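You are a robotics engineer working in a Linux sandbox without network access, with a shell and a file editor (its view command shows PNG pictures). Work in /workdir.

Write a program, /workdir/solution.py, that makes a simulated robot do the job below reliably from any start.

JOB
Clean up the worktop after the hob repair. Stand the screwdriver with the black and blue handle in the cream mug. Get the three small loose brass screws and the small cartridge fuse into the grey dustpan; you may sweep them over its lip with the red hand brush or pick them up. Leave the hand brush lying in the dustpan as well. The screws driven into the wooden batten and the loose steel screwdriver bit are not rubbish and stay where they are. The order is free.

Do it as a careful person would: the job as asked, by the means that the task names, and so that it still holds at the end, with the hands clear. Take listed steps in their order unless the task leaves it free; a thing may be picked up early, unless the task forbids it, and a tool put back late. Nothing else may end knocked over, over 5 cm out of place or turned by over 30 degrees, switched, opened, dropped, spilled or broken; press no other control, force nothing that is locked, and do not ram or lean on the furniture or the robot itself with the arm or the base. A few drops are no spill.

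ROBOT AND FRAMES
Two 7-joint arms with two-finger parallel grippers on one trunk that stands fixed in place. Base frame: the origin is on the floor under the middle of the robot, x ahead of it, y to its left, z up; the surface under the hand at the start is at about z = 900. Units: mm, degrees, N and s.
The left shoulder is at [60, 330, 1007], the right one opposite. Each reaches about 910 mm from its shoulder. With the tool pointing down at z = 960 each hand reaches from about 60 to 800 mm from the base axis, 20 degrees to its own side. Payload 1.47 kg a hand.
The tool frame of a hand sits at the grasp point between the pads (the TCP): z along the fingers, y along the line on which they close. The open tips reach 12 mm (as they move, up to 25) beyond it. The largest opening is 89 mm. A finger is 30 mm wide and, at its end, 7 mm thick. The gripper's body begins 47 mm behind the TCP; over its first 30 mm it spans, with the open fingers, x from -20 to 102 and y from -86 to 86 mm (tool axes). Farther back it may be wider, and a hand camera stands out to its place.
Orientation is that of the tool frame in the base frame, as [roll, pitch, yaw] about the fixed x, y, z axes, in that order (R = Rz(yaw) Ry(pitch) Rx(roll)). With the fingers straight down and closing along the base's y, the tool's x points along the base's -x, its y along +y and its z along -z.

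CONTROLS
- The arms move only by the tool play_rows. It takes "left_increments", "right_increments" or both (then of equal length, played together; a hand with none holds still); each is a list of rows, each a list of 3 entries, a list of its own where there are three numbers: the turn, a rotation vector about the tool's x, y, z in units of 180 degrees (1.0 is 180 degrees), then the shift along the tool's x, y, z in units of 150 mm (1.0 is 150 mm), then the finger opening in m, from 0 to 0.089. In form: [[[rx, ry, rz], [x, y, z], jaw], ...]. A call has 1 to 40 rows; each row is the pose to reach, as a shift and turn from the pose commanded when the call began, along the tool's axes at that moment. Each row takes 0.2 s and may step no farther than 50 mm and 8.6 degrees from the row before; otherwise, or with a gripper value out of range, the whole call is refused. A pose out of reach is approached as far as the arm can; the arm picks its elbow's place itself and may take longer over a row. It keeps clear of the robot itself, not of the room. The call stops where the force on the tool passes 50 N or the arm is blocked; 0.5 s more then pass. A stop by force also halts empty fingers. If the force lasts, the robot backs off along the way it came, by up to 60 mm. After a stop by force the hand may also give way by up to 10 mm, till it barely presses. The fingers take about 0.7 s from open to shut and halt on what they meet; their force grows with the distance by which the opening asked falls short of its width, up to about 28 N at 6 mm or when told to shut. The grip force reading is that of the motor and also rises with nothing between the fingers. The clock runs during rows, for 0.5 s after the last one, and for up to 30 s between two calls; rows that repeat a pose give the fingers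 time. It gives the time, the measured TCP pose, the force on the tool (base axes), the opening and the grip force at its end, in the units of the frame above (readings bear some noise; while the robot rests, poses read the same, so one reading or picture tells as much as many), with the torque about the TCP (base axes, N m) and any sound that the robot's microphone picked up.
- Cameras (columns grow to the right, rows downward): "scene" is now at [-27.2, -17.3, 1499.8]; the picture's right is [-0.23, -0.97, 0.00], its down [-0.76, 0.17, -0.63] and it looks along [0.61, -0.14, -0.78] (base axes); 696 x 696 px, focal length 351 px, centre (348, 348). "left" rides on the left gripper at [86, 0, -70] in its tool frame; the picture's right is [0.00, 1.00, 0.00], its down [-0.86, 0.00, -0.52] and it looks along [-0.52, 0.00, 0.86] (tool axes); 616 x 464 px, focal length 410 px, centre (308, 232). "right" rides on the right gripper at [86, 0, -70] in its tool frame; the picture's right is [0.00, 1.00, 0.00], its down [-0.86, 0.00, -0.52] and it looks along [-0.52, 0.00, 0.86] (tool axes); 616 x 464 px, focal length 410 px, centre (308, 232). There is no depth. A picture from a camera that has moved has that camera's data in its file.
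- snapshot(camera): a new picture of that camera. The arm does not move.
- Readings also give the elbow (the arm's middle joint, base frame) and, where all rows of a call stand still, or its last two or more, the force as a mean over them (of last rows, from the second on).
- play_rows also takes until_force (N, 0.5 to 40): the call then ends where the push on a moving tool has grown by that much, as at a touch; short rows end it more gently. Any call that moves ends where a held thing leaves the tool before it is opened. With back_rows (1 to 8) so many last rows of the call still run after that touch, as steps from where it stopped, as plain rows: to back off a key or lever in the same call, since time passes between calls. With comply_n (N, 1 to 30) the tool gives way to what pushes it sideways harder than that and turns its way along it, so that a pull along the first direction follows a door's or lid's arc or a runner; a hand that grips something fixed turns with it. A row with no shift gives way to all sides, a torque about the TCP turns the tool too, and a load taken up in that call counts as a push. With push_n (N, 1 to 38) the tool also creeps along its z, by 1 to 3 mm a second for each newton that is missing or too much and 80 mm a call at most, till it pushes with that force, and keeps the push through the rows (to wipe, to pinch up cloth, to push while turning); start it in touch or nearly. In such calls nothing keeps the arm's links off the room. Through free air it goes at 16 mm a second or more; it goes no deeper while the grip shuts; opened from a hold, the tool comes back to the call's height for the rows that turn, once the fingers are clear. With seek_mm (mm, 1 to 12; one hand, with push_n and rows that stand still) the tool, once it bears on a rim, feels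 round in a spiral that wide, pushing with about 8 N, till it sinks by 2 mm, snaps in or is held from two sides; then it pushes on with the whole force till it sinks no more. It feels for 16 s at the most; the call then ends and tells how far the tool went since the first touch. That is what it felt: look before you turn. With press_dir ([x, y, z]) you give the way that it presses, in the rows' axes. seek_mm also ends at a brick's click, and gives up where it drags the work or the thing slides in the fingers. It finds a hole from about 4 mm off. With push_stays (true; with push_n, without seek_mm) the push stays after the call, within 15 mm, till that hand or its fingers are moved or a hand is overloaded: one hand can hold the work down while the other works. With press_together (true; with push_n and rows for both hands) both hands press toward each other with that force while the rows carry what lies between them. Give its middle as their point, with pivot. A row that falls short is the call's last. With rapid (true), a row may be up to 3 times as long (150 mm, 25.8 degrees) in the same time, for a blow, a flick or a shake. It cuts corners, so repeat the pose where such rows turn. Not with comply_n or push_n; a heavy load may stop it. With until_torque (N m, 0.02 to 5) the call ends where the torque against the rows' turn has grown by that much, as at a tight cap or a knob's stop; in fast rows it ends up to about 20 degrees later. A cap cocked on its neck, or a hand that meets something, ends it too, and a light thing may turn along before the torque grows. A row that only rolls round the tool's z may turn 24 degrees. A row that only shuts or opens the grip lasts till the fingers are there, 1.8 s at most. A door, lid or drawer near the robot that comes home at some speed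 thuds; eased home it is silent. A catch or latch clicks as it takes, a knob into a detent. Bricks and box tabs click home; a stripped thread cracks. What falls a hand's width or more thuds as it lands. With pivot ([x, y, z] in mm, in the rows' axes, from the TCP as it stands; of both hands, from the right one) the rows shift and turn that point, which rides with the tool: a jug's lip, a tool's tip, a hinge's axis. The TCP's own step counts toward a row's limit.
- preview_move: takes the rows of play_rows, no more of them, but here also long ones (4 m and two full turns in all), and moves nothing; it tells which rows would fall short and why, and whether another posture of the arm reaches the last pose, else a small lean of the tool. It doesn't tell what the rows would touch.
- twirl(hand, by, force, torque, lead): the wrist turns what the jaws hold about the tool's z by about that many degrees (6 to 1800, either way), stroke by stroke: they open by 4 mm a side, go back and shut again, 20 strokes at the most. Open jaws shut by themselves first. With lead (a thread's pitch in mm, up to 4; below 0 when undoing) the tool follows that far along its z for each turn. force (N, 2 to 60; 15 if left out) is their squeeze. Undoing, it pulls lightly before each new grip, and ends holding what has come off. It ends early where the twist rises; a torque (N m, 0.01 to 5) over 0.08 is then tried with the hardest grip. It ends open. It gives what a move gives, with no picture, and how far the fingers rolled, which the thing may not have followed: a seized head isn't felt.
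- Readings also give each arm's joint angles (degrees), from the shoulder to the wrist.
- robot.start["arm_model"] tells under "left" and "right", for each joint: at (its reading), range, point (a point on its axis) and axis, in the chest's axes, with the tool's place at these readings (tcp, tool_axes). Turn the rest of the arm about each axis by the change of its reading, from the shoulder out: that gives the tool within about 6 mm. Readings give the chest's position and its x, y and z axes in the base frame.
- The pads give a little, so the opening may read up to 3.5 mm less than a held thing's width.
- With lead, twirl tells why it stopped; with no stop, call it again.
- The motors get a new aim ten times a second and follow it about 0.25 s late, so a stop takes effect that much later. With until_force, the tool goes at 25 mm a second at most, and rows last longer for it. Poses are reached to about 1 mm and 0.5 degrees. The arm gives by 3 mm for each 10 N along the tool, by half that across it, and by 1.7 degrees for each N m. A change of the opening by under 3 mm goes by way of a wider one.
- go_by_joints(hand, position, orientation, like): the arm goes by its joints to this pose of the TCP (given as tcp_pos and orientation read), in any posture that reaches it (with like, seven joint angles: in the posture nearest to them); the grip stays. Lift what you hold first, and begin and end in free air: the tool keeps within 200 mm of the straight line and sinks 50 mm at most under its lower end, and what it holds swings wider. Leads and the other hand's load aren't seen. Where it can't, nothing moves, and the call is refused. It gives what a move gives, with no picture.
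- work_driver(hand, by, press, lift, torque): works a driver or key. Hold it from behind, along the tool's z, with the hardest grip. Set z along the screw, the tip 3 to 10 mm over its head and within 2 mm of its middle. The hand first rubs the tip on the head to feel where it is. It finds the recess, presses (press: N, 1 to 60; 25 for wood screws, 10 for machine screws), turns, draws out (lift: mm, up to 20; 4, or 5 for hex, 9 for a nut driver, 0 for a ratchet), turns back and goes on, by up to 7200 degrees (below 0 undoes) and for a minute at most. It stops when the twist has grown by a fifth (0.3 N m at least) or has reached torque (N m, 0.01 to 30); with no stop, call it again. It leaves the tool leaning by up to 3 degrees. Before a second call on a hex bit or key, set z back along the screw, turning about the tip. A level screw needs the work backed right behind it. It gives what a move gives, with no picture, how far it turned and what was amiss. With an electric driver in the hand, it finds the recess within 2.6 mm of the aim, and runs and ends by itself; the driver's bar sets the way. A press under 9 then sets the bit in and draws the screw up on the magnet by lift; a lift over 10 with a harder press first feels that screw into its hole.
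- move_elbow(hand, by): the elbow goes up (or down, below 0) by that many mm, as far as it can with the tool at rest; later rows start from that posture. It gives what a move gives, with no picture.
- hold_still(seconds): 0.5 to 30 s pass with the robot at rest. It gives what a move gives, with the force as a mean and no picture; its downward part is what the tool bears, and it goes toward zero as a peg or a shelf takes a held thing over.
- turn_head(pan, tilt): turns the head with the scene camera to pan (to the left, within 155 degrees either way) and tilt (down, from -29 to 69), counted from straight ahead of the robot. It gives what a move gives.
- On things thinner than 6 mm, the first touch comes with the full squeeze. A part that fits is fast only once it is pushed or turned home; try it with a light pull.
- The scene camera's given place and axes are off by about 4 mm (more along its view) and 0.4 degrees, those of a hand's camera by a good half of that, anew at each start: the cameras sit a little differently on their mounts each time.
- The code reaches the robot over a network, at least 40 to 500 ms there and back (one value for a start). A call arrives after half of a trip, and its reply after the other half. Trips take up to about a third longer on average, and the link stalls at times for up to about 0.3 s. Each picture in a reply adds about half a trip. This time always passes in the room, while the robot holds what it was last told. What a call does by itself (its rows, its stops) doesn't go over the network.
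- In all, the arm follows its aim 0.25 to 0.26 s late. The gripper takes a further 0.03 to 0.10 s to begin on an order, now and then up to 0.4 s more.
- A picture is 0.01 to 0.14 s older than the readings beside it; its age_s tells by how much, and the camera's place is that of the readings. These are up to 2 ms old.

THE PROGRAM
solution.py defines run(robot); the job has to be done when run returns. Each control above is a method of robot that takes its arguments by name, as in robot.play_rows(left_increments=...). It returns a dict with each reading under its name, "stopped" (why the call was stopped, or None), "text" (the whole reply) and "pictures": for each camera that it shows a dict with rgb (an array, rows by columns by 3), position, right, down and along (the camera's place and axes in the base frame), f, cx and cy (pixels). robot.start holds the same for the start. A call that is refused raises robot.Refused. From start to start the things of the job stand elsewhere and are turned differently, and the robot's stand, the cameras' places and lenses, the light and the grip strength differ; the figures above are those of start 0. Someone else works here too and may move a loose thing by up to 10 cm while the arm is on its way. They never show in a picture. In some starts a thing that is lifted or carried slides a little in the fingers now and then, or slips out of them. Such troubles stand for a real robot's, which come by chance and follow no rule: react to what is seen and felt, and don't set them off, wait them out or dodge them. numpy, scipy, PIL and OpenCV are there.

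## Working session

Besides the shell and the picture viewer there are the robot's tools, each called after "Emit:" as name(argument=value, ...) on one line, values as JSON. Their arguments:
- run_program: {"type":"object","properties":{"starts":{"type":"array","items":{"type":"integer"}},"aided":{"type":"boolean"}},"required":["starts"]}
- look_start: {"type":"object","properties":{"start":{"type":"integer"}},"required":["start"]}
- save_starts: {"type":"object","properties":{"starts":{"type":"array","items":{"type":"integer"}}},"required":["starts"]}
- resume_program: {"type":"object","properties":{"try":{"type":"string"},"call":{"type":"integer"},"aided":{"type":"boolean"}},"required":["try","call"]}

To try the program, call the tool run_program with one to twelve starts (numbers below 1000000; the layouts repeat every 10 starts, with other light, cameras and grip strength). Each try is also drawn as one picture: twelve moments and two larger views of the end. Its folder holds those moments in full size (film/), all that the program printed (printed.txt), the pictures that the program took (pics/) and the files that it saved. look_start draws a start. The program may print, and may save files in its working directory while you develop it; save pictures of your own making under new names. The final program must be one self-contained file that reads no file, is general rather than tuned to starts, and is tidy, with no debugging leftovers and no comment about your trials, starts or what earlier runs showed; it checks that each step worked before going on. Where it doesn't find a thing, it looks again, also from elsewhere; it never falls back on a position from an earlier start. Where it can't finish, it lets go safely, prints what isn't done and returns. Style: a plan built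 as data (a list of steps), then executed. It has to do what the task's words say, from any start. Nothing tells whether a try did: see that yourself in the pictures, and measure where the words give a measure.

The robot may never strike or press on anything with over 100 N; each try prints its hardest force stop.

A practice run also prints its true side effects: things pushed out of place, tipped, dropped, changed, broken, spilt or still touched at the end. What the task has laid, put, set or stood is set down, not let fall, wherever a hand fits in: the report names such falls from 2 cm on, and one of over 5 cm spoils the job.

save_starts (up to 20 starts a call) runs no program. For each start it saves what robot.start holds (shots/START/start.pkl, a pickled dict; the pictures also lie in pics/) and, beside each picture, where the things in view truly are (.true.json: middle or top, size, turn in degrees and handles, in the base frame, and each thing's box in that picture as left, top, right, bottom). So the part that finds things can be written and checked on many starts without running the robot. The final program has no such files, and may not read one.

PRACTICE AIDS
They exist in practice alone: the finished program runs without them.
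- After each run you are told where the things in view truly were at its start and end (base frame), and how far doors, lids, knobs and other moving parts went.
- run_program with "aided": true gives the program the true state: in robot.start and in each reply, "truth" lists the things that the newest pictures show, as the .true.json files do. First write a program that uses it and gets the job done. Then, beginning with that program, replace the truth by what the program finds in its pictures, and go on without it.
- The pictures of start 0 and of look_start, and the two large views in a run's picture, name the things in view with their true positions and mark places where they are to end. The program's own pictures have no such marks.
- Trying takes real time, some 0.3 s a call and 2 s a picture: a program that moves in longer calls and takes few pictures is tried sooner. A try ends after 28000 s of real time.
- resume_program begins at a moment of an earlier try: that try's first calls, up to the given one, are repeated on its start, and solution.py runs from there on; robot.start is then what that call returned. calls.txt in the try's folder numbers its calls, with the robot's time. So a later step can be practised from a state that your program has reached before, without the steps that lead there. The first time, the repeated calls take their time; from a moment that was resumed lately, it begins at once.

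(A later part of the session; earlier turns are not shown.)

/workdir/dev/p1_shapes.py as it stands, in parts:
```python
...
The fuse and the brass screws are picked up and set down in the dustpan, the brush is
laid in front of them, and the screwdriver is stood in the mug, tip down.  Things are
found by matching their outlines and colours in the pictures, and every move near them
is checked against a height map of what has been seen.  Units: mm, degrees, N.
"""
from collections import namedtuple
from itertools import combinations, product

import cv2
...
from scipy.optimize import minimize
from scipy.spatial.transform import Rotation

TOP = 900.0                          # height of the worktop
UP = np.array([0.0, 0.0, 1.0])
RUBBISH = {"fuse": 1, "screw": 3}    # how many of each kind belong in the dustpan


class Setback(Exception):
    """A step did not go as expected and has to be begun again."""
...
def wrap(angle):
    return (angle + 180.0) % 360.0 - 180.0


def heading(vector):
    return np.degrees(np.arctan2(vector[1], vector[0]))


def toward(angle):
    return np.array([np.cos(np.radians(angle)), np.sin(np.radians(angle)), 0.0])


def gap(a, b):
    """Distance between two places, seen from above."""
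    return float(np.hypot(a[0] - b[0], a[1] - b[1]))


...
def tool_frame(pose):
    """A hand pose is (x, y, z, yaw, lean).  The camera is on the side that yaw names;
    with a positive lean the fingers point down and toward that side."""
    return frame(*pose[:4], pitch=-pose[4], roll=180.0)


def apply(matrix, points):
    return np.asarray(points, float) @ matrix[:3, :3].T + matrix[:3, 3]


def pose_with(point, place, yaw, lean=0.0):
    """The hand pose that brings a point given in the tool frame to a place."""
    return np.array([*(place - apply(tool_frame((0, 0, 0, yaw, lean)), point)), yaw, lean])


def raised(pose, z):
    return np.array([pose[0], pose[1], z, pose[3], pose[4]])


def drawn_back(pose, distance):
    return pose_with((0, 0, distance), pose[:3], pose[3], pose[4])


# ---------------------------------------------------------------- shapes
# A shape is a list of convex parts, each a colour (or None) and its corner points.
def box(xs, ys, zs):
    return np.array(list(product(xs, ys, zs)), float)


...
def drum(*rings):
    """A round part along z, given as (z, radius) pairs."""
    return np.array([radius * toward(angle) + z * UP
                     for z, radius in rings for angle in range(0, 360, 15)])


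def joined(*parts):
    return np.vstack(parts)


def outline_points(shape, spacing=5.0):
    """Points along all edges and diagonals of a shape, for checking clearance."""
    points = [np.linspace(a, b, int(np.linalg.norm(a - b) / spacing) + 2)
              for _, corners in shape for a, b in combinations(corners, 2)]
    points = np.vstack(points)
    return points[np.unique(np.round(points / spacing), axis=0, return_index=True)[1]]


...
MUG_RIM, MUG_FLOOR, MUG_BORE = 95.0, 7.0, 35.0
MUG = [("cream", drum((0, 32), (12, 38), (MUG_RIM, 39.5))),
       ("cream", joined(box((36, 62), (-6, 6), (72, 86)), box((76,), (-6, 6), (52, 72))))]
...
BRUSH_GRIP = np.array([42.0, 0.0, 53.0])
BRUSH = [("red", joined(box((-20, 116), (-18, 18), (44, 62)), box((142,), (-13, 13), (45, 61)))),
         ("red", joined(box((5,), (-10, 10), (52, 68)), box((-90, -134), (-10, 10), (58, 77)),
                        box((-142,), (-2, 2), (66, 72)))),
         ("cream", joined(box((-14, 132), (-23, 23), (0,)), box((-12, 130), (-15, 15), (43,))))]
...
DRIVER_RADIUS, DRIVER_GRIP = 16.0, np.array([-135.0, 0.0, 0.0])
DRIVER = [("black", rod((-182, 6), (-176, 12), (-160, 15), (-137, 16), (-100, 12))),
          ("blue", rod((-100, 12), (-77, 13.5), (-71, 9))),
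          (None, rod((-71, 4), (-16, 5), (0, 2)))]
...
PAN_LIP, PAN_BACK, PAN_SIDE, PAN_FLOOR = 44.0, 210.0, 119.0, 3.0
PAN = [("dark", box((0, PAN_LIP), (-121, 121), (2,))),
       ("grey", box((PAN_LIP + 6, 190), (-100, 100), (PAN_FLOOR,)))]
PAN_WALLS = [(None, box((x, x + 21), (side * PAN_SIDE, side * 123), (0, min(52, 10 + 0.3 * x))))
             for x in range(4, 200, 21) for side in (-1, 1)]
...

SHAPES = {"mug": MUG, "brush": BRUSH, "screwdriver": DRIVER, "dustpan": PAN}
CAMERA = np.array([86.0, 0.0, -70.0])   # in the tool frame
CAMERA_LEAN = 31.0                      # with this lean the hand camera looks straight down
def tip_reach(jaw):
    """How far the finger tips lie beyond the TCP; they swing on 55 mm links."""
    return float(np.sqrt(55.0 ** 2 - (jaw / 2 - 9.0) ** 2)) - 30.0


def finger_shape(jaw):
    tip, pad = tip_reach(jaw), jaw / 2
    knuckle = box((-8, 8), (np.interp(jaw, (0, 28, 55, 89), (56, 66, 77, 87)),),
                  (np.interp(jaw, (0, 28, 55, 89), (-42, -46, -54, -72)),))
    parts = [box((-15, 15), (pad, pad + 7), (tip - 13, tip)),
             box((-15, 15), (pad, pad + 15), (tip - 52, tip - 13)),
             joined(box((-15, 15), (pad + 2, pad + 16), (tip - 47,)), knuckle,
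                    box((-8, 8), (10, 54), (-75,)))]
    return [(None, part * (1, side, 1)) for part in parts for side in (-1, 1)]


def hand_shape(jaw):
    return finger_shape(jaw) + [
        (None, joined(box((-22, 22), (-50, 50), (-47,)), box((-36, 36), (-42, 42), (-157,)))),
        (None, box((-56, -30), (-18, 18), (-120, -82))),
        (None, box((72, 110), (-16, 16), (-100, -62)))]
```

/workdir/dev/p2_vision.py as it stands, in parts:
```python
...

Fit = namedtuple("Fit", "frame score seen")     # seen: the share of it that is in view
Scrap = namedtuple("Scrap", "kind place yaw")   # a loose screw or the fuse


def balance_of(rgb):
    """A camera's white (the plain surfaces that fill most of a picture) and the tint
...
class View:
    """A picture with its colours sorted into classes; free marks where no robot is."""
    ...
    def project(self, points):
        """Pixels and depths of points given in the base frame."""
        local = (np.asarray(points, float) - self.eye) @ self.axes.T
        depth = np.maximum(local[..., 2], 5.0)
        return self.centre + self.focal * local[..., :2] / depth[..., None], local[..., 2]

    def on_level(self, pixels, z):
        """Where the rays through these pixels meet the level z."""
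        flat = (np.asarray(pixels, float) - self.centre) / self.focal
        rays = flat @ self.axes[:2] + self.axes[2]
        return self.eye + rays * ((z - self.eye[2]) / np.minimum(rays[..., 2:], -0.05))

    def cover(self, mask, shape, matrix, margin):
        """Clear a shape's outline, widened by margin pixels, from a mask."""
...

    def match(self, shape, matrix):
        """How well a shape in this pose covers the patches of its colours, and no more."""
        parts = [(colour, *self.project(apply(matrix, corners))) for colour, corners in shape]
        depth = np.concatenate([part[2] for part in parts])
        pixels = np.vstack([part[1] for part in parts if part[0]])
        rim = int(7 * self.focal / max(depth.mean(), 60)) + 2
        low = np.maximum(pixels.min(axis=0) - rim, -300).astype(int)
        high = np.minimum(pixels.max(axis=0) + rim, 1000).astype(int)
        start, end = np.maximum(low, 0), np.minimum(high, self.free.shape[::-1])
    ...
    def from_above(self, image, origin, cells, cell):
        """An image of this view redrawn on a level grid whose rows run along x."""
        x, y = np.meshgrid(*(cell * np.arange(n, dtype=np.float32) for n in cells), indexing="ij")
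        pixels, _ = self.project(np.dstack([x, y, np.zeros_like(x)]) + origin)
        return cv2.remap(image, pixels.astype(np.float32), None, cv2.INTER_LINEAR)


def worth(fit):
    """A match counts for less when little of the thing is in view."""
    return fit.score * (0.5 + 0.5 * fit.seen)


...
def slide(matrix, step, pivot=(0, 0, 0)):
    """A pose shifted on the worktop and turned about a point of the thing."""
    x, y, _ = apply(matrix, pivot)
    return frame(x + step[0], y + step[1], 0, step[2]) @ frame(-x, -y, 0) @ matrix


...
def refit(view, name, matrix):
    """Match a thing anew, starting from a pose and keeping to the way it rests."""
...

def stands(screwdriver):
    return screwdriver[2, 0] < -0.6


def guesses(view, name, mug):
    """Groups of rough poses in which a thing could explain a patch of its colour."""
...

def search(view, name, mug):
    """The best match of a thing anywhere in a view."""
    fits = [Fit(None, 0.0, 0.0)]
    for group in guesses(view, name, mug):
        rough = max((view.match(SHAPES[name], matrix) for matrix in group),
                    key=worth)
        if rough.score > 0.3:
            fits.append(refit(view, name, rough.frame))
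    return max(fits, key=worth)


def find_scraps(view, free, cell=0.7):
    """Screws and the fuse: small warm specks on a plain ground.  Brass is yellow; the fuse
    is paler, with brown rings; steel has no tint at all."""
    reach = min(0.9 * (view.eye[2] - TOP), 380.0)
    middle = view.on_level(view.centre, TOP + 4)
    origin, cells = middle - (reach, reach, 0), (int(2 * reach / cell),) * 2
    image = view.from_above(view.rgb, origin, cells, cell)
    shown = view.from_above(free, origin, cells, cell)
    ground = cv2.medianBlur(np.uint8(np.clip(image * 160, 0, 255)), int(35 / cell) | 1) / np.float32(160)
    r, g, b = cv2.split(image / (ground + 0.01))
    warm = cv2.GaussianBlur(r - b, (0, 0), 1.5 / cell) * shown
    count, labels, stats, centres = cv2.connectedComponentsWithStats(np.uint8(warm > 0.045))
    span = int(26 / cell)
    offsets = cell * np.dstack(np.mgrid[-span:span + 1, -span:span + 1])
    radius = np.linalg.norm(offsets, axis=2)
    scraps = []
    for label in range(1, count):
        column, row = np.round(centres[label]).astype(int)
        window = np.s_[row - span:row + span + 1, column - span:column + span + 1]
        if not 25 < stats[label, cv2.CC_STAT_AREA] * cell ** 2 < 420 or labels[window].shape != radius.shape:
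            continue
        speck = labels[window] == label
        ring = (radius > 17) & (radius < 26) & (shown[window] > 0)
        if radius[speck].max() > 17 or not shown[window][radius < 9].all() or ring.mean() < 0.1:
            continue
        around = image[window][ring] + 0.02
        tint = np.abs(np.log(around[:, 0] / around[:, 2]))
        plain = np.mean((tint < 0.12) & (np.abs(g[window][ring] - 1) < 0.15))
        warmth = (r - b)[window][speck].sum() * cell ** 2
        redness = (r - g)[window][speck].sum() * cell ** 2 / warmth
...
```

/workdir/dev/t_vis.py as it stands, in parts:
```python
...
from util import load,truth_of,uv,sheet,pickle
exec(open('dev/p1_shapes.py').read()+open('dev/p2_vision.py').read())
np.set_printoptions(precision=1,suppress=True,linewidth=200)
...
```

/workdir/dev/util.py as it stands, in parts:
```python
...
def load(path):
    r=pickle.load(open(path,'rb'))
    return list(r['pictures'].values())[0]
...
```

View /workdir/dev/v.png

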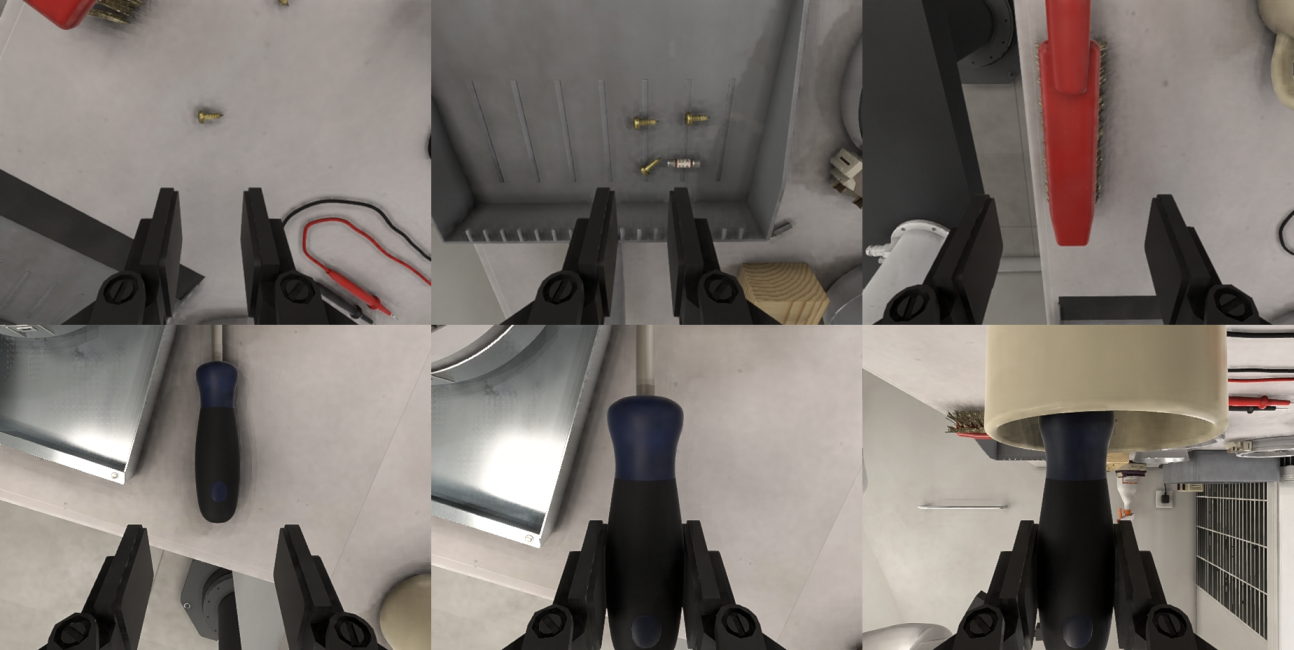

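```bash
cd /workdir/dev; python3 - <<'E'
s=open('p1_shapes.py').read()
s=s.replace('''laid in front of them, and the screwdriver is stood in the mug, tip down.  Things are
found by matching their outlines and colours in the pictures, and every move near them
is checked against a height map of what has been seen.  Units: mm, degrees, N.''','''laid in front of them, and the screwdriver is stood in the mug, tip down.  Things are
found by matching their outlines and colours in the pictures, and every move is checked
for clearance from what has been seen.  Units: mm, degrees, N.''')
s=s.replace('''from itertools import combinations, product
''','''from functools import lru_cache, partial
from itertools import combinations, product
''')
s=s.replace('''from scipy.spatial.transform''','''from scipy.spatial import ConvexHull
from scipy.spatial.transform''')
s=s.replace('''TOP = 900.0                          # height of the worktop
UP = np.array([0.0, 0.0, 1.0])
RUBBISH = {"fuse": 1, "screw": 3}    # how many of each kind belong in the dustpan
''','''TOP = 900.0     # height of the worktop
SCRAPS = 4      # three brass screws and the fuse
UP = np.array([0.0, 0.0, 1.0])
''')
s=s.replace('''def joined(*parts):''','''def ball(middle, radius):
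    return drum(*((radius * z, radius * r) for z, r in ((-1, 0.4), (-0.4, 1), (0.4, 1), (1, 0.4)))) + middle


def joined(*parts):''')
s=s.replace('''SHAPES = {"mug": MUG, "brush": BRUSH, "screwdriver": DRIVER, "dustpan": PAN}
''','''# Scraps: origin under their middle, x along them.
SCREW = [(None, box((-9, 9), (-5, 5), (0, 10)))]
FUSE = [(None, box((-13, 13), (-3.5, 3.5), (0, 7)))]

SHAPES = {"mug": MUG, "brush": BRUSH, "screwdriver": DRIVER, "dustpan": PAN}
SOLIDS = {**SHAPES, "dustpan": PAN_WALLS, "screw": SCREW, "fuse": FUSE}
''')
i=s.index('def finger_shape')
s=s[:i]+'''def hand_shape(jaw):
    tip, pad = tip_reach(jaw), jaw / 2
    knuckle = box((-8, 8), (np.interp(jaw, (0, 28, 55, 89), (56, 66, 77, 87)),),
                  (np.interp(jaw, (0, 28, 55, 89), (-42, -46, -54, -72)),))
    finger = [box((-15, 15), (pad, pad + 7), (tip - 13, tip)),
              box((-15, 15), (pad, pad + 15), (tip - 52, tip - 13)),
              joined(box((-15, 15), (pad + 2, pad + 16), (tip - 47,)), knuckle,
                     box((-8, 8), (10, 54), (-75,)))]
    body = [box((-24, 24), (-50, 50), (-47, -75)),
            joined(box((-25, 25), (-48, 48), (-75,)), box((-38, 38), (-42, 42), (-157,))),
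            box((-56, -30), (-18, 18), (-120, -82)),
            box((72, 110), (-16, 16), (-100, -62))]
    return [(None, part) for part in finger + [part * (1, -1, 1) for part in finger] + body]


@lru_cache(maxsize=None)
def hand_points(jaw):
    return outline_points(hand_shape(jaw), 7.0)


@lru_cache(maxsize=None)
def solid_points(name):
    return outline_points(SOLIDS[name], 7.0)


def middle_of(name, matrix):
    corners = joined(*(corners for _, corners in SHAPES.get(name, SCREW)))
    return apply(matrix, (corners.min(axis=0) + corners.max(axis=0)) / 2)


def stands(screwdriver):
    return screwdriver[2, 0] < -0.6


def stands_in(mug, screwdriver):
    """Whether the screwdriver passes the mug's rim on the inside, tip down."""
    if not stands(screwdriver):
        return False
    at_rim = apply(screwdriver, ((TOP + MUG_RIM - screwdriver[2, 3]) / screwdriver[2, 0], 0, 0))
    return max(gap(at_rim, mug[:, 3]), gap(screwdriver[:, 3], mug[:, 3])) < MUG_BORE + 4


def lies_in(pan, place, margin):
    """Whether a place is over the dustpan's floor, this far behind the edge of its lip."""
    x, y, _ = apply(np.linalg.inv(pan), place)
    return margin < x < PAN_BACK and abs(y) < PAN_SIDE


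class Obstacles:
    """The parts of some things, each taken as solid from its top down to the worktop."""

    def __init__(self, things):
        parts = [apply(matrix, corners) for name, matrix in things for _, corners in SOLIDS[name]]
        self.prisms = [(ConvexHull(part[:, :2]).equations, part[:, 2].max()) for part in parts]

    def clearance(self, points, least=ROOMY):
        """The least distance of these points from any part; heights are known better than
        places, so room above a part counts threefold."""
        low, high = points[:, :2].min(axis=0), points[:, :2].max(axis=0)
        for sides, top in self.prisms:
            if (np.minimum(sides[:, :2] * low, sides[:, :2] * high).sum(axis=1) + sides[:, 2]).max() < least:
                near = points[points[:, 2] < top + ROOMY / 3]
                beside = (near[:, :2] @ sides[:, :2].T + sides[:, 2]).max(axis=1)
                least = np.maximum(beside, 3 * (near[:, 2] - top)).min(initial=least)
        return least
'''
s=s.replace('''UP = np.array([0.0, 0.0, 1.0])
''','''ROOMY = 15.0    # more clearance than this is not looked for
UP = np.array([0.0, 0.0, 1.0])
''',1)
s=s.replace('def outline_points(shape, spacing=5.0):','def outline_points(shape, spacing):')
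s=s.replace('''# ---------------------------------------------------------------- shapes''','''def spread(path, step):
    """Poses along a path, after its first, at most step mm and step / 5 degrees apart."""
    poses = []
    for a, b in zip(path, path[1:]):
        length = max(np.linalg.norm(b[:3] - a[:3]), 5 * np.linalg.norm(b[3:] - a[3:]))
        poses += list(np.linspace(a, b, int(np.ceil(length / step - 0.01)) + 1)[1:])
    return poses or [path[-1]]


def close_to(a, b, distance):
    """Whether two hand poses differ by less than some mm and half as many degrees."""
    return np.linalg.norm(a[:3] - b[:3]) < distance and np.abs(wrap(a[3:] - b[3:])).max() < distance / 2


# ---------------------------------------------------------------- shapes''')
open('p1_shapes.py','w').write(s)

s=open('p2_vision.py').read()
s=s.replace('''Fit = namedtuple("Fit", "frame score seen")     # seen: the share of it that is in view
Scrap = namedtuple("Scrap", "kind place yaw")   # a loose screw or the fuse
''','''Fit = namedtuple("Fit", "frame score seen")         # seen: the share of it that is in view
Thing = namedtuple("Thing", "name frame blur")      # blur: how far off it may be
''')
s=s.replace('''def stands(screwdriver):
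    return screwdriver[2, 0] < -0.6


''','')
s=s.replace('''    def match(self, shape, matrix):''','''    def without(self, things, margin=3):
        """This view with some things left out of it."""
        view = copy(self)
        view.free = self.free.copy()
        for thing in things:
            view.cover(view.free, SOLIDS[thing.name], thing.frame, margin)
        return view

    def blur_at(self, place):
        """How far off a place measured in this view may be."""
        return 0.008 * np.linalg.norm(place - self.eye) + 0.016 * gap(place, self.eye)

    def shows(self, place, radius):
        """Whether a level patch of this radius is in the picture, with nothing in front of it."""
        pixels, depth = self.project(place + drum((0, 0), (0, radius)))
        columns, rows = np.round(pixels).astype(int).T
        inside = depth.min() > 20 and pixels.min() >= 0 and (pixels.max(axis=0) < np.subtract(self.free.shape[::-1], 1)).all()
        return inside and self.free[rows, columns].all()

    def match(self, shape, matrix):''')
i=s.index('def search(')
s=s[:i]+'''def search(view, name, mug):
    """The best match of a thing anywhere in a view."""
    fits = [Fit(None, 0.0, 0.0)]
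    for group in guesses(view, name, mug):
        rough = max((view.match(SHAPES[name], matrix) for matrix in group), key=worth)
        if rough.score > 0.3:
            fit = refit(view, name, rough.frame)
            if name != "screwdriver" or not stands(fit.frame) or stands_in(mug, fit.frame):
                fits.append(fit)
    return max(fits, key=worth)


def find_scraps(view, pan, cell=0.7):
    """Screws and the fuse: small warm specks on the bare worktop or in the dustpan.  Brass is
    yellow; the fuse is paler, with brown rings; steel has no tint at all."""
    reach = min(0.9 * (view.eye[2] - TOP), 380.0)
    origin = view.on_level(view.centre, TOP + 4) - (reach, reach, 0)
    cells = (int(2 * reach / cell),) * 2
    image = view.from_above(view.rgb, origin, cells, cell)
    shown = view.from_above(view.free, origin, cells, cell) > 0
    if not shown.any():
        return
    image[~shown] = np.median(image[shown][::16], axis=0)
    ground = cv2.medianBlur(np.uint8(np.clip(image * 160, 0, 255)), int(35 / cell) | 1) / np.float32(160)
    r, g, b = cv2.split((image - ground * image.sum(axis=2, keepdims=True) / (ground.sum(axis=2, keepdims=True) + 0.01))
                        / np.maximum(ground, 0.7))
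    warm = cv2.GaussianBlur(r - b, (0, 0), 1.5 / cell)
    count, labels, stats, centres = cv2.connectedComponentsWithStats(np.uint8(warm > 0.045))
    span = int(26 / cell)
    offsets = cell * np.dstack(np.mgrid[-span:span + 1, -span:span + 1])
    radius = np.linalg.norm(offsets, axis=2)
    for label in range(1, count):
        column, row = np.round(centres[label]).astype(int)
        window = np.s_[row - span:row + span + 1, column - span:column + span + 1]
        if not 50 < stats[label, cv2.CC_STAT_AREA] * cell ** 2 < 420 or labels[window].shape != radius.shape:
            continue
        speck = labels[window] == label
        ring = (radius > 17) & (radius < 26) & shown[window]
        if radius[speck].max() > 19 or not shown[window][radius < 6].all() or ring.mean() < 0.1:
            continue
        weights = np.maximum((r - b)[window][speck], 0)
        place = origin + (*(cell * np.array([row, column]) + np.average(offsets[speck], 0, weights)), -4)
        around, level = image[window][ring] + 0.02, ground[window][ring][:, 1] + 0.02
        untinted = np.abs(np.log(around[:, 0] / around[:, 2])) < 0.12
        bare = np.mean(untinted & (np.abs(around[:, 1] / level - 1) < 0.15) & (level > 0.55))
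        if pan is not None and lies_in(pan, place, -20):
            bare = untinted.mean()
        variances, axes = np.linalg.eigh(np.cov(offsets[speck].T, aweights=weights))
        redness = (r - g)[window][speck].sum() / weights.sum()
        NOTE(place, bare, weights.sum() * cell ** 2, redness, np.sqrt(variances), speck.sum() * cell ** 2)
        if bare > 0.8 and weights.sum() * cell ** 2 > 6 and variances[0] < 3.0 ** 2 and redness < 0.55:
            yield Thing("fuse" if redness > 0.29 else "screw", frame(*place, heading(axes[:, 1])),
                        view.blur_at(place))
'''
open('p2_vision.py','w').write(s)
s=open('p1_shapes.py').read()
s=s.replace('from functools','from copy import copy\nfrom functools')
open('p1_shapes.py','w').write(s)
E
cat > p3_arm.py <<'E'


# ---------------------------------------------------------------- the arms

Load = namedtuple("Load", "name in_hand trail")     # trail: the poses since it was gripped
FLIGHT = TOP + 310.0    # at this height the hand clears everything on the worktop


class Arm:
    """One arm with its hand.  Both arms share the readings and keep them up to date."""

    def __init__(self, robot, side, readings):
        self.robot, self.side, self.readings = robot, side, readings
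        self.sign = 1 if side == "left" else -1
        self.shoulder = np.add(readings["chest position"], readings["arm_model"][side]["point"][0])
        self.rest = np.array([330.0, self.sign * 490.0, FLIGHT + 40, self.sign * 20.0, 0.0])
        self.jaw = 88.0
        self.load = None

    @property
    def frame(self):
        roll, pitch, yaw = self.readings[f"{self.side}_orientation"]
        return frame(*self.readings[f"{self.side}_tcp_pos"], yaw, pitch, roll)

    @property
    def pose(self):
        matrix = self.frame
        yaw = heading(matrix[:, 1]) + 90
        lean = heading((-matrix[2, 2], matrix[:3, 2] @ toward(yaw)))
        return self.unwound([*matrix[:3, 3], yaw, lean])

    @property
    def width(self):
        return self.readings[f"{self.side}_gripper_width"]

    def twist(self, pose):
        """How far the wrist is turned from the middle of its range."""
        return wrap(pose[3] - heading(pose[:3] - self.shoulder))

    def unwound(self, pose):
        """The same pose, with its yaw counted the way that the wrist can turn."""
        return np.array([*pose[:3], heading(pose[:3] - self.shoulder) + self.twist(pose), pose[4]])

    def links(self):
        """The outline of the arm up to the hand, in the base frame."""
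        elbow = np.array(self.readings[f"{self.side}_elbow"])
        flange, wrist = apply(self.frame, [(0, 0, -205), (0, 0, -285)])
        return [(None, joined(ball(self.shoulder - 270 * UP, 75), ball(self.shoulder, 90))),
                (None, joined(ball(self.shoulder, 90), ball(elbow, 95))),
                (None, joined(ball(elbow, 95), ball(wrist, 85))),
                (None, joined(ball(wrist, 70), ball(flange, 55)))]

    def points(self, jaw=None):
        """Points all over the hand and its load, in the tool frame."""
        points = hand_points(round(self.width if jaw is None else jaw))
        return joined(points, apply(self.load.in_hand, solid_points(self.load.name))) if self.load else points

    def rows(self, poses):
        steps = [np.linalg.solve(self.frame, tool_frame(pose)) for pose in poses]
        return {f"{self.side}_increments": [
            [(Rotation.from_matrix(step[:3, :3]).as_rotvec() / np.pi).tolist(),
             (step[:3, 3] / 150).tolist(), self.jaw / 1000] for step in steps]}

    def can_reach(self, *path):
        poses = spread([self.pose, *map(self.unwound, path)], 200)
        return "fall short" not in self.robot.preview_move(**self.rows(poses))["text"]

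    def play(self, poses, **options):
        """Go through these poses; tells whether a touch ended the move."""
        for first in range(0, len(poses), 40):
            self.readings.update(self.robot.play_rows(**self.rows(poses[first:first + 40]), **options))
            stopped = self.readings["stopped"]
            if self.load and self.width < 2:
                raise Setback(f"the {self.load.name} slipped from the fingers")
            if stopped and options and "as much as was asked" in stopped:
                return True
            if stopped:
                raise Setback(stopped)
        if not close_to(self.pose, poses[-1], 14):
            raise Setback(f"the {self.side} arm fell short")
        return False

    def move(self, *path):
        self.play(spread([self.pose, *map(self.unwound, path)], 22 if self.load else 40))
        if self.load:
            self.load.trail.extend(path)

    def feel(self, pose, step=1.5, force=3.0):
        """Creep toward a pose; tells whether something was touched on the way."""
        return self.play(spread([self.pose, self.unwound(pose)], step), until_force=force)

    def settle(self, pose, early, force=3.0):
        """Come down on to a surface that should be met at this pose, or that much earlier."""
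        if (self.feel(raised(pose, pose[2] + early), 5.0, force)
                or not self.feel(raised(pose, pose[2] - 9), 1.5, force)):
            raise Setback(f"the {self.side} hand did not touch down where it should have")

    def grip(self, jaw):
        self.jaw = float(np.clip(jaw, 0, 88))
        self.readings.update(self.robot.play_rows(**self.rows([self.pose])))

    def release(self, by):
        self.load = None
        self.grip(self.width + by)

    def route(self, goal, obstacles, jaw=None):
        """The lowest and straightest free path to a pose; detours keep off the worktop's edge."""
        start, goal, points = self.pose, self.unwound(goal), self.points(jaw)

        def clearance(poses):
            return obstacles.clearance(joined(*(apply(tool_frame(pose), points) for pose in poses)))

        needed = min(clearance([start]), clearance([goal])) - 1.5
        aside = toward(heading(goal - start) + 90)
        for rise in (0, 20, 48, 100, 200, 300):
            a, b = (raised(end, max(end[2], min(start[2], goal[2]) + rise)) for end in (start, goal))
            for off, share, turned in product((0, 40, -40, 90, -90), (0.5, 0.2, 0.8), (None, 0, 1)):
                via = a + share * (b - a) + (*off * aside, 0, 0)
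                via[3] = via[3] if turned is None else (a, b)[turned][3]
                path = [start, a, via, b, goal]
                if (not off or via[0] > min(a[0], b[0])) and clearance(spread(path, 14)) > needed:
                    return path[1:]
        raise Setback("there is no free way")
E
cat > p4_job.py <<'E'


# ---------------------------------------------------------------- ways to grip and to put down

Way = namedtuple("Way", "cost pose jaw thing")      # thing: its frame when the hand is at pose


def scrap_grips(scrap):
    """Across the scrap if possible, else along it; the fingers end on the ground."""
    (x, y, _), axis = scrap.frame[:3, 3], heading(scrap.frame[:, 0])
    length = np.ptp(SOLIDS[scrap.name][0][1][:, 0])
    holds = [(abs(skew) / 2, skew, jaw) for skew in (0, 15, -15, 28, -28) for jaw in (30, 24)]
    for (cost, skew, jaw), turn, off in product(holds + [(25, 90, round(length) + 12)], (0, 180), (0, 4, -4, 8, -8)):
        pose = pose_with((off, 0, tip_reach(jaw)), np.array([x, y, TOP]), axis + turn + skew)
        yield Way(cost + 1.5 * abs(off) + 6 * (jaw == 24), pose, jaw,
                  frame(x, y, TOP, axis + skew * (skew < 90)))


def scrap_spots(arm, pan):
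    """Deep in the dustpan, where the brush can still be laid in front of them."""
    in_hand, yaw = arm.load.in_hand, arm.pose[3]
    for depth, across, turn in product((172, 148, 124, 80), (69, 23, -23, -69, 46, 0, -46), range(-180, 180, 30)):
        pose = pose_with(in_hand[:3, 3], apply(pan, (depth, across, PAN_FLOOR)), yaw + turn)
        yield Way(1.5 * (172 - depth) + 20 * (across % 46 == 0) + abs(turn) / 12 + abs(across) / 30,
                  pose, arm.width + 12, None)


def brush_grips(brush):
    """On the head when it rests on its bristles; by the neck when it lies on its side."""
    upright = brush.frame[2, 2] > 0.7
    for (shift, turn), jaw in product(product((0, 12, -12, 28, -28), (0, 180)), (62, 50)):
        point = BRUSH_GRIP + (shift, 0, 0) if upright else (shift / 4 - 38, 0, 61)
        place = raised(np.append(apply(brush.frame, point), (0, 0)), TOP + (44 if upright else 4))[:3]
        yield Way(abs(shift) / 2 + 8 * (jaw == 50),
                  pose_with((0, 0, tip_reach(36 if upright else 20)), place, heading(brush.frame[:, 0]) + turn),
                  jaw if upright else jaw - 20, brush.frame)


def brush_spots(arm, pan):
    """Across the dustpan with the head on its floor; the handle reaches over a side wall."""
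    in_hand = arm.load.in_hand
    corners = apply(in_hand, joined(*(corners for _, corners in BRUSH)))
    along = np.sign(in_hand[0, 0])
    for side, depth, shift, tilt in product((1, -1), (116, 106, 96, 126), (50, 40, 60), (0, 8, 14, 20)):
        place = apply(pan, (depth, -side * shift, 0))
        yaw = heading(pan[:, 0]) + 90 * side * along
        pose = pose_with(apply(in_hand, (0, 0, 38)), place, yaw, -along * tilt)
        pose[2] += TOP + PAN_FLOOR - apply(tool_frame(pose), corners)[:, 2].min()
        yield Way(abs(depth - 116) / 2 + abs(shift - 50) / 3 + 3 * tilt + abs(wrap(yaw - arm.pose[3])) / 10,
                  pose, arm.width + 16, None)


def screwdriver_grips(screwdriver):
    """On the thick of the handle, with the camera toward the tip."""
    axis = heading(screwdriver.frame[:, 0])
    for lean, shift, skew, jaw in product((20, 10, 0), (0, 12, -12), (0, 14, -14), (54, 44)):
        place = apply(screwdriver.frame, DRIVER_GRIP + (shift, 0, 0))
        pose = pose_with((0, 0, 12), place, axis + skew, lean)
        pose[2] += TOP + 2 - apply(tool_frame(pose), hand_points(32))[:, 2].min()
        yield Way(20 - lean + abs(shift) + 2 * abs(skew) + 8 * (jaw == 44), pose, jaw,
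                  slide(screwdriver.frame, (0, 0, skew), DRIVER_GRIP + (shift, 0, 0)))


def upended(arm, tip, yaw, tilt):
    """The pose that holds the screwdriver's tip at a place, its handle up and tilted away
    from the hand."""
    in_hand = arm.load.in_hand
    return pose_with(in_hand[:3, 3], tip, yaw, heading(in_hand[[0, 2], 0]) - 90 + tilt)


def screwdriver_spots(arm, mug):
    """In the mug, with the hand coming from its own side."""
    for turn, tilt in product((0, 15, -15, 30), (10, 14)):
        yaw = arm.sign * (90 + turn)
        tip = mug[:3, 3] + MUG_FLOOR * UP + (tilt + 3) * toward(yaw)
        yield Way(abs(turn) / 2 + tilt, upended(arm, tip, yaw, tilt), 54, None)


# ---------------------------------------------------------------- the job

LOOK_HEIGHT = 400.0
POSTS = [np.array([x, y, TOP]) for x in (470.0, 640.0) for y in (-30.0, -330.0, 270.0, -630.0, 570.0)]
GOOD = {"mug": 0.8, "brush": 0.72, "screwdriver": 0.62, "dustpan": 0.72}    # scores of a sure match
HIDDEN_BY = {"mug": ("screwdriver", "brush"), "dustpan": ("brush", "screwdriver"),
             "brush": ("mug",), "screwdriver": ()}
SURE, ROUGH, LOST = 9.0, 30.0, 200.0    # blurs: fit to act on, fit to steer by, no longer seen there


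class Job:
    """What is known of the worktop, and the skills that tidy it."""

    def __init__(self, robot):
        self.robot = robot
        readings = dict(robot.start)
        self.arms = [Arm(robot, side, readings) for side in ("left", "right")]
        self.balances = {}
        self.things = {}    # the big things by name
        self.scraps = []
        self.missed = []    # grips that have failed
        self.changes = 0    # counts the times that a big thing was not where it had been

    # ---- seeing

    def look(self, camera):
        """Take a picture and bring what is known up to date with it."""
        picture = self.robot.snapshot(camera=camera)["pictures"][camera]
        if camera not in self.balances:
            self.balances[camera] = balance_of(picture["rgb"])
        view = View(picture, self.balances[camera])
        for arm in self.arms:
            view.cover(view.free, hand_shape(arm.width), arm.frame, 8 if arm.side == camera else 3)
            if arm.side != camera:
                view.cover(view.free, arm.links(), np.eye(4), 3)
            if arm.load:
                view.cover(view.free, SOLIDS[arm.load.name], arm.frame @ arm.load.in_hand, 5)
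        for name in SHAPES:
            if not any(arm.load and arm.load.name == name for arm in self.arms):
                self.track(view.without(self.known(*HIDDEN_BY[name])), name)
        if camera != "scene":
            self.track_scraps(view.without(self.known("mug", "brush", "screwdriver")))
        return view

    def known(self, *names):
        return [self.things[name] for name in names if name in self.things and self.things[name].blur < ROUGH]

    def frame_of(self, name):
        return next((thing.frame for thing in self.known(name)), None)

    def track(self, view, name):
        """Follow a thing near its known place; search the whole view if it is not there."""
        def rated(fit):
            blur = view.blur_at(middle_of(name, fit.frame)) + 30 * max(0.9 - fit.seen, 0)
            return Thing(name, fit.frame, blur + (fit.score < GOOD[name]) * (ROUGH + 100 * (1 - worth(fit))))

        old = self.things.get(name)
        if old and old.blur < ROUGH:
            there = view.match(SHAPES[name], old.frame)
            if there.seen < 0.4:
                return
            fit = refit(view, name, old.frame)
            new = rated(fit)
            ends = SHAPES[name][0][1] * (name != "mug")
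            shift = np.linalg.norm(apply(new.frame, ends) - apply(old.frame, ends), axis=1).max()
            moved = shift > old.blur + new.blur and fit.score > there.score + 0.12
            if new.blur < ROUGH and (moved or new.blur < old.blur + 1):
                self.things[name] = new
                self.changes += moved
            if fit.score > GOOD[name] - 0.2 and (new.blur < ROUGH or there.score > GOOD[name] - 0.3):
                return
            self.things[name] = old = old._replace(blur=LOST)
            self.changes += 1
        fit = search(view, name, self.frame_of("mug"))
        if fit.score > 0.45 and fit.seen > 0.3 and (old is None or rated(fit).blur < old.blur):
            self.things[name] = rated(fit)

    def track_scraps(self, view):
        found = list(find_scraps(view, self.frame_of("dustpan")))
        kept = [old for old in self.scraps if not view.shows(old.frame[:3, 3], 26)
                and all(gap(old.frame[:, 3], new.frame[:, 3]) > 16 for new in found)]
        self.scraps = found + kept

    def look_down(self, place, height=LOOK_HEIGHT):
        arm = self.arm_for(place)
        eye = np.array([np.clip(place[0] - 30, 300, 660), place[1], TOP + height])
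        self.travel(arm, pose_with(CAMERA, eye, 0.0, CAMERA_LEAN), 88)
        self.look(arm.side)

    def inspect(self, name):
        """Look straight down on a thing, and from other places until it is found."""
        visited = []
        if name in self.things:
            self.things[name] = self.things[name]._replace(blur=max(self.things[name].blur, SURE + 1))
        while True:
            hint = [middle_of(name, self.things[name].frame)] if name in self.things else []
            posts = sorted(POSTS, key=lambda post: post[0] + gap(post, (hint or POSTS)[0]))
            place = next((place for place in hint + posts if all(gap(place, old) > 35 for old in visited)), None)
            if place is None or len(visited) > len(POSTS):
                raise Setback(f"the {name} was not found")
            visited.append(place)
            self.look_down(place)
            thing = self.things.get(name)
            if thing and thing.blur < SURE:
                return thing
            if thing and gap(middle_of(name, thing.frame), place) < 35 and thing.blur > ROUGH:
                self.things[name] = thing._replace(blur=LOST)

    def assure(self, *names):
        """Inspect those of these things whose place is not known well."""
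        for name in names:
            if name not in self.things or self.things[name].blur > SURE:
                self.inspect(name)

    def loose_scraps(self):
        pan = self.frame_of("dustpan")
        return [scrap for scrap in self.scraps if pan is None or not lies_in(pan, scrap.frame[:3, 3], PAN_LIP + 14)]

    def find_loose_scrap(self):
        """The loose scrap nearest to the dustpan; if none is known, look around for one."""
        pan = self.things["dustpan"].frame
        around = [apply(pan, (-160, 0, 0)), apply(pan, (90, 0, 0))]
        around += [apply(pan, (-170, 0, 0)) + 130 * toward(angle) for angle in (45, 135, 225, 315)]
        for place in around + POSTS:
            if self.loose_scraps() or len(self.scraps) >= SCRAPS:
                break
            self.look_down(place)
        return min(self.loose_scraps(), key=lambda scrap: gap(scrap.frame[:, 3], pan[:, 3]), default=None)

    # ---- moving

    def arm_for(self, *places):
        """The arm that reaches these places best; the other one is sent to its rest."""
        arm, other = sorted(self.arms, key=lambda arm: max(gap(arm.shoulder, place) for place in places))
        self.park(other)
        return arm

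    def obstacles(self, *but):
        things = [*self.things.values(), *self.scraps]
        return Obstacles((thing.name, thing.frame) for thing in things
                         if all(thing is not other for other in but) and (thing.blur < ROUGH or thing.blur == LOST))

    def travel(self, arm, pose, jaw):
        if not close_to(arm.pose, pose, 5) or arm.jaw != jaw:
            path = arm.route(pose, self.obstacles(), max(jaw, arm.width))
            arm.jaw = jaw
            arm.move(*path)

    def park(self, arm):
        if not close_to(arm.pose, arm.rest, 30):
            arm.move(raised(arm.pose, max(arm.pose[2], FLIGHT)), arm.rest)

    def choose(self, arm, ways, obstacles, above):
        """The cheapest way, counting tight room and a strained wrist, that the arm can reach."""
        rated = []
        for way in sorted(ways, key=lambda way: way.cost):
            if len(rated) > 5 and way.cost > sorted(cost for cost, _ in rated)[2]:
                break
            twist = abs(arm.twist(way.pose))
            room = obstacles.clearance(apply(tool_frame(way.pose), arm.points(way.jaw)))
            if twist < 168 and room > 0:
                tried = sum(close_to(way.pose, pose, 10) for pose in self.missed)
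                rated.append((way.cost + 4 * (ROOMY - room) + twist / 30 + max(twist - 125, 0) / 2 + 12 * tried, way))
        for _, way in sorted(rated, key=lambda pair: pair[0])[:12]:
            if arm.can_reach(above(way.pose), way.pose):
                return way
        raise Setback("there is no room for the hand")

    def approach(self, arm, target, grips, hover):
        """Hover over a thing until a last look finds it under the fingers."""
        for looks in range(5):
            thing = target()
            way = self.choose(arm, grips(thing), self.obstacles(thing), hover)
            arrived = looks and close_to(arm.pose, hover(way.pose), 25)
            self.travel(arm, hover(way.pose), way.jaw)
            if arrived:
                self.missed.append(way.pose)
                return thing, way
            self.look(arm.side)
        raise Setback("the thing to grip does not keep still")

    def take(self, arm, thing, way, widths, lift):
        """Shut the fingers on a thing and lift it a little."""
        arm.grip(0)
        if not widths[0] < arm.width < widths[1]:
            arm.grip(way.jaw)
            raise Setback(f"the fingers missed the {thing.name}")
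        self.missed.pop()
        self.things.pop(thing.name, None)
        self.scraps = [scrap for scrap in self.scraps if scrap is not thing]
        in_hand = np.linalg.solve(tool_frame(raised(way.pose, arm.pose[2] if thing.name not in SHAPES else way.pose[2])), way.thing)
        arm.load = Load(thing.name, in_hand, [arm.pose])
        arm.move(raised(arm.pose, arm.pose[2] + lift))

    def carry(self, arm, vessel, spots, above):
        """Bring the load to just above a spot in a vessel, watching whether that stays put."""
        for _ in range(4):
            self.look("scene")
            if self.frame_of(vessel) is None:
                break
            changes = self.changes
            obstacles = self.obstacles()
            others = self.obstacles(self.things["mug"]) if vessel == "mug" else obstacles
            way = self.choose(arm, spots(arm, self.frame_of(vessel)), others, above)
            poses = spread([arm.pose, *arm.route(above(way.pose), obstacles)], 20)
            for leg in np.array_split(poses, min(2, len(poses))):
                arm.move(*leg)
                self.look("scene")
                if self.changes != changes:
                    break
            else:
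                return way
        raise Setback(f"the {vessel} is not where it was")

    def put_down(self, arm, by):
        """Open the fingers and note where the load is left."""
        left = Thing(arm.load.name, arm.frame @ arm.load.in_hand, SURE + 1)
        arm.release(by)
        if left.name in SHAPES:
            self.things[left.name] = left
        else:
            self.scraps.append(left)

    def recover(self, arm):
        """After a setback: take back what is still held, and lift the hand clear."""
        try:
            if arm.load and arm.width > 2:
                first, *trail = arm.load.trail
                arm.move(*trail[::-1], raised(first, first[2] + 12))
                arm.feel(raised(first, first[2] - 10))
                self.put_down(arm, 14)
        except (Setback, self.robot.Refused):
            pass
        if arm.load:
            name, matrix = arm.load.name, arm.frame @ arm.load.in_hand
            if name in SHAPES:
                self.things[name] = Thing(name, matrix, LOST - 1)
            arm.release(14)
        arm.move(drawn_back(arm.pose, 60 if arm.pose[2] < FLIGHT else 0))
        arm.move(raised(arm.pose, max(arm.pose[2], FLIGHT)))

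    # ---- the steps

    def take_stock(self):
        """Find everything afresh."""
        for arm in self.arms:
            self.park(arm)
        self.look("scene")
        for name in ("screwdriver", "mug", "brush", "dustpan"):
            self.attempt(partial(Job.inspect, name=name))

    def scraps_stowed(self, count):
        return len(self.scraps) - len(self.loose_scraps()) >= count

    def stow_scrap(self):
        self.assure("dustpan")
        scrap = self.find_loose_scrap()
        if scrap is None:
            raise Setback("no loose screw or fuse was found")
        place = scrap.frame[:3, 3]

        def target():
            near = [other for other in self.scraps if gap(other.frame[:, 3], place) < 25]
            if not near:
                raise Setback(f"the {scrap.name} is not where it was")
            return min(near, key=lambda other: gap(other.frame[:, 3], place))

        arm = self.arm_for(self.things["dustpan"].frame[:3, 3])
        scrap, way = self.approach(arm, target, scrap_grips, lambda pose: raised(pose, TOP + 135))
        arm.settle(way.pose, 8)
        self.take(arm, scrap, way, (3, 28), 16)
        way = self.carry(arm, "dustpan", scrap_spots, lambda pose: raised(pose, pose[2] + 14))
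        arm.settle(way.pose, 6)
        self.put_down(arm, 12)
        arm.move(raised(arm.pose, TOP + 150))
        self.look(arm.side)

    def brush_stowed(self):
        pan, brush = self.frame_of("dustpan"), self.frame_of("brush")
        return pan is not None and brush is not None and all(
            lies_in(pan, apply(brush, (x, 0, 30)), PAN_LIP + 14) for x in (0, 130))

    def stow_brush(self):
        self.assure("dustpan", "mug")
        self.inspect("brush")
        arm = self.arm_for(self.things["dustpan"].frame[:3, 3])
        brush, way = self.approach(arm, partial(self.needed, "brush"), brush_grips,
                                   lambda pose: raised(pose, TOP + 175))
        if arm.feel(way.pose, 5.0):
            raise Setback("the fingers met something on their way to the brush")
        self.take(arm, brush, way, (12, 44), 20)
        way = self.carry(arm, "dustpan", brush_spots, lambda pose: raised(pose, pose[2] + 18))
        arm.settle(way.pose, 10, 2.0)
        self.put_down(arm, 16)
        arm.move(raised(arm.pose, TOP + 150))
        self.inspect("brush")

    def screwdriver_stands(self):
        mug, screwdriver = self.frame_of("mug"), self.frame_of("screwdriver")
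        return mug is not None and screwdriver is not None and stands_in(mug, screwdriver)

    def stand_screwdriver(self):
        self.inspect("mug")
        screwdriver = self.inspect("screwdriver")
        if self.screwdriver_stands():
            return
        arm = self.arm_for(screwdriver.frame[:3, 3], self.things["mug"].frame[:3, 3])
        screwdriver, way = self.approach(arm, partial(self.needed, "screwdriver"), screwdriver_grips,
                                         lambda pose: drawn_back(pose, 110))
        if arm.feel(way.pose, 5.0) and arm.pose[2] > way.pose[2] + 5:
            raise Setback("the fingers met something on their way to the screwdriver")
        self.take(arm, screwdriver, way, (22, 38), 45)

        def above(pose):
            return np.array([*(pose[:3] - 115 * (tool_frame(pose) @ arm.load.in_hand)[:3, 0]), *pose[3:]])

        way = self.carry(arm, "mug", screwdriver_spots, above)
        if arm.feel(above(way.pose) + 0.88 * (way.pose - above(way.pose)), 5.0, 2.0):
            raise Setback("the screwdriver did not go into the mug")
        if not arm.feel(raised(way.pose, way.pose[2] - 15), 1.5, 2.0):
            raise Setback("the screwdriver did not meet the mug's floor")
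        tip = apply(arm.frame, arm.load.in_hand[:3, 3])
        arm.feel(upended(arm, tip + UP, arm.pose[3], 21), 2.5, 2.0)
        self.put_down(arm, 24)
        arm.move(drawn_back(arm.pose, 70))
        arm.move(raised(arm.pose, FLIGHT))
        self.inspect("screwdriver")

    def needed(self, name):
        if not self.known(name):
            raise Setback(f"the {name} is not where it was")
        return self.things[name]

    def attempt(self, action):
        """Do something; after a setback, say so and bring the hands to safety."""
        try:
            action(self)
        except (Setback, self.robot.Refused) as setback:
            print(f"Setback: {setback}")
            for arm in self.arms:
                try:
                    self.recover(arm)
                except (Setback, self.robot.Refused) as trouble:
                    print(f"Setback: {trouble}")


# ---------------------------------------------------------------- the plan

Step = namedtuple("Step", "aim holds action")
PLAN = [Step(f"{count} of the {SCRAPS} scraps (three screws, one fuse) in the dustpan",
             partial(Job.scraps_stowed, count=count), Job.stow_scrap) for count in range(1, SCRAPS + 1)]
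PLAN += [Step("the brush lying in the dustpan", Job.brush_stowed, Job.stow_brush),
         Step("the screwdriver standing in the mug", Job.screwdriver_stands, Job.stand_screwdriver)]
ROUNDS, TRIES = 3, 4


def run(robot):
    job = Job(robot)
    job.attempt(Job.take_stock)
    for _ in range(ROUNDS):
        for step in PLAN:
            for _ in range(TRIES):
                if not step.holds(job):
                    job.attempt(step.action)
        job.attempt(Job.take_stock)
        if all(step.holds(job) for step in PLAN):
            break
    for arm in job.arms:
        job.attempt(partial(Job.park, arm=arm))
    for step in PLAN:
        print(f"{'Done' if step.holds(job) else 'NOT done'}: {step.aim}")
E
cat > debug.py <<'E'


# ================= development only
import pickle, time, traceback
np.set_printoptions(precision=1, suppress=True, linewidth=220)
_notes = []
def NOTE(*a): _notes.append(a)
_KEEP = {"case screw": 2, "13 amp fuse": 2, "hand brush": 2, "mug": 2, "dustpan": 2, "bit screwdriver": 2}
class _Robot:
    def __init__(s, r):
        s.r = r; s.start = r.start; s.Refused = r.Refused; s.n = 0; s.t = 0; s.truth = {}; s.last = dict(r.start); s.job = None
    def __getattr__(s, name):
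        def call(**kw):
            out = getattr(s.r, name)(**kw); s.n += 1
            s.t = out.get("time_s", s.t); s.last.update(out)
            if name == "preview_move" and "short" in out["text"]: s.log("preview", out["text"][:200])
            if name == "play_rows":
                h = [k for k in kw if k.endswith("increments")][0].split("_")[0]
                st = (out["stopped"] or "").replace("the force on the tool changed by as much as was asked; the commanded pose now lies on the row's line, as far along as the tool got", "TOUCH")
                extra = {k: v for k, v in out.items() if "sound" in k or "heard" in k}
                s.log("  rows", h, len(kw[h + "_increments"]), np.array(out[h + "_tcp_pos"]), np.array(out[h + "_orientation"]), "w", out[h + "_gripper_width"], "q", np.round(out[h + "_joint angles"]).astype(int), st, extra or "")
            if name == "snapshot":
                s.pic = out["pictures"][kw["camera"]]
            s.watch(out)
            return out
        return call
    def log(s, *a): print(f"[{s.n} {s.t:.0f}s]", *a)
    def watch(s, out):
        now = {}
        for t in out.get("truth", []):
            if "centre" in t: now.setdefault(t["name"], []).append((np.array(t["centre"]), t["yaw"], t["tilt"]))
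        for k, v in now.items():
            old = s.truth.setdefault(k, [])
            for c, yaw, tilt in v:
                if old and all(np.linalg.norm(c - o[0]) > 3 for o in old):
                    s.log("    TRUTH", k, c, yaw, tilt)
            s.truth[k] = (old + v)[-12:] if k == "case screw" else v
def _wrap(cls, name, show):
    f = getattr(cls, name)
    def g(self, *a, **k):
        r = self.robot
        if show == "enter": r.log("==", name, *[x for x in a if isinstance(x, str)], *k.values())
        out = f(self, *a, **k)
        if name == "choose": r.log("  choose", out.pose, "jaw", out.jaw, "cost", round(out.cost, 1))
        if name == "look":
            r.log("  look", a[0], " ".join(f"{n}{middle_of(n, t.frame)[:2]}{heading(t.frame[:, 0]):.0f}b{t.blur:.0f}" for n, t in self.things.items()), " ".join(f"{t.name[0]}{t.frame[:2, 3]}" for t in self.scraps))
            ok, jpg = cv2.imencode(".png", r.pic["rgb"])
            pickle.dump(dict(camera=a[0], picture={**r.pic, "rgb": None}, png=jpg, balance=self.balances[a[0]], free=np.packbits(out.free), before=r.before, things={n: tuple(t) for n, t in self.things.items()},
                             scraps=[tuple(t) for t in self.scraps], notes=list(_notes), truth=r.last.get("truth"), arms=[(x.side, x.frame, x.width, x.load and (x.load.name, x.load.in_hand)) for x in self.arms]), open(f"look{r.n:03d}.pkl", "wb"))
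            _notes.clear()
        r.before = ({n: tuple(t) for n, t in self.things.items()}, [tuple(t) for t in self.scraps])
        return out
    setattr(cls, name, g)
for _n in ("take_stock", "stow_scrap", "stow_brush", "stand_screwdriver", "inspect", "recover"): _wrap(Job, _n, "enter")
for _n in ("choose", "look"): _wrap(Job, _n, "")
_run = run
def run(robot):
    r = _Robot(robot); r.before = ({}, [])
    t0 = time.process_time()
    try: _run(r)
    except Exception: traceback.print_exc(file=__import__("sys").stdout)
    print("END calls", r.n, "time", r.t, "cpu", round(time.process_time() - t0))
E
cat > build.sh <<'E'
#!/bin/bash
cd /workdir/dev
if [ "$1" = final ]; then cat p1_shapes.py p2_vision.py p3_arm.py p4_job.py | grep -v '^ *NOTE(' > ../solution.py
else cat p1_shapes.py p2_vision.py p3_arm.py p4_job.py debug.py > ../solution.py
sed -i 's/^def run(robot):\n    r = _Robot/&/' ../solution.py; fi
python3 -c "import sys; sys.path.insert(0,'/workdir'); import solution"; wc -l ../solution.py
E
chmod +x build.sh; head -3 p2_vision.py | cat -A | head -3; ./build.sh
```

```text
$
# ---------------------------------------------------------------- vision$
$
1135 ../solution.py
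```

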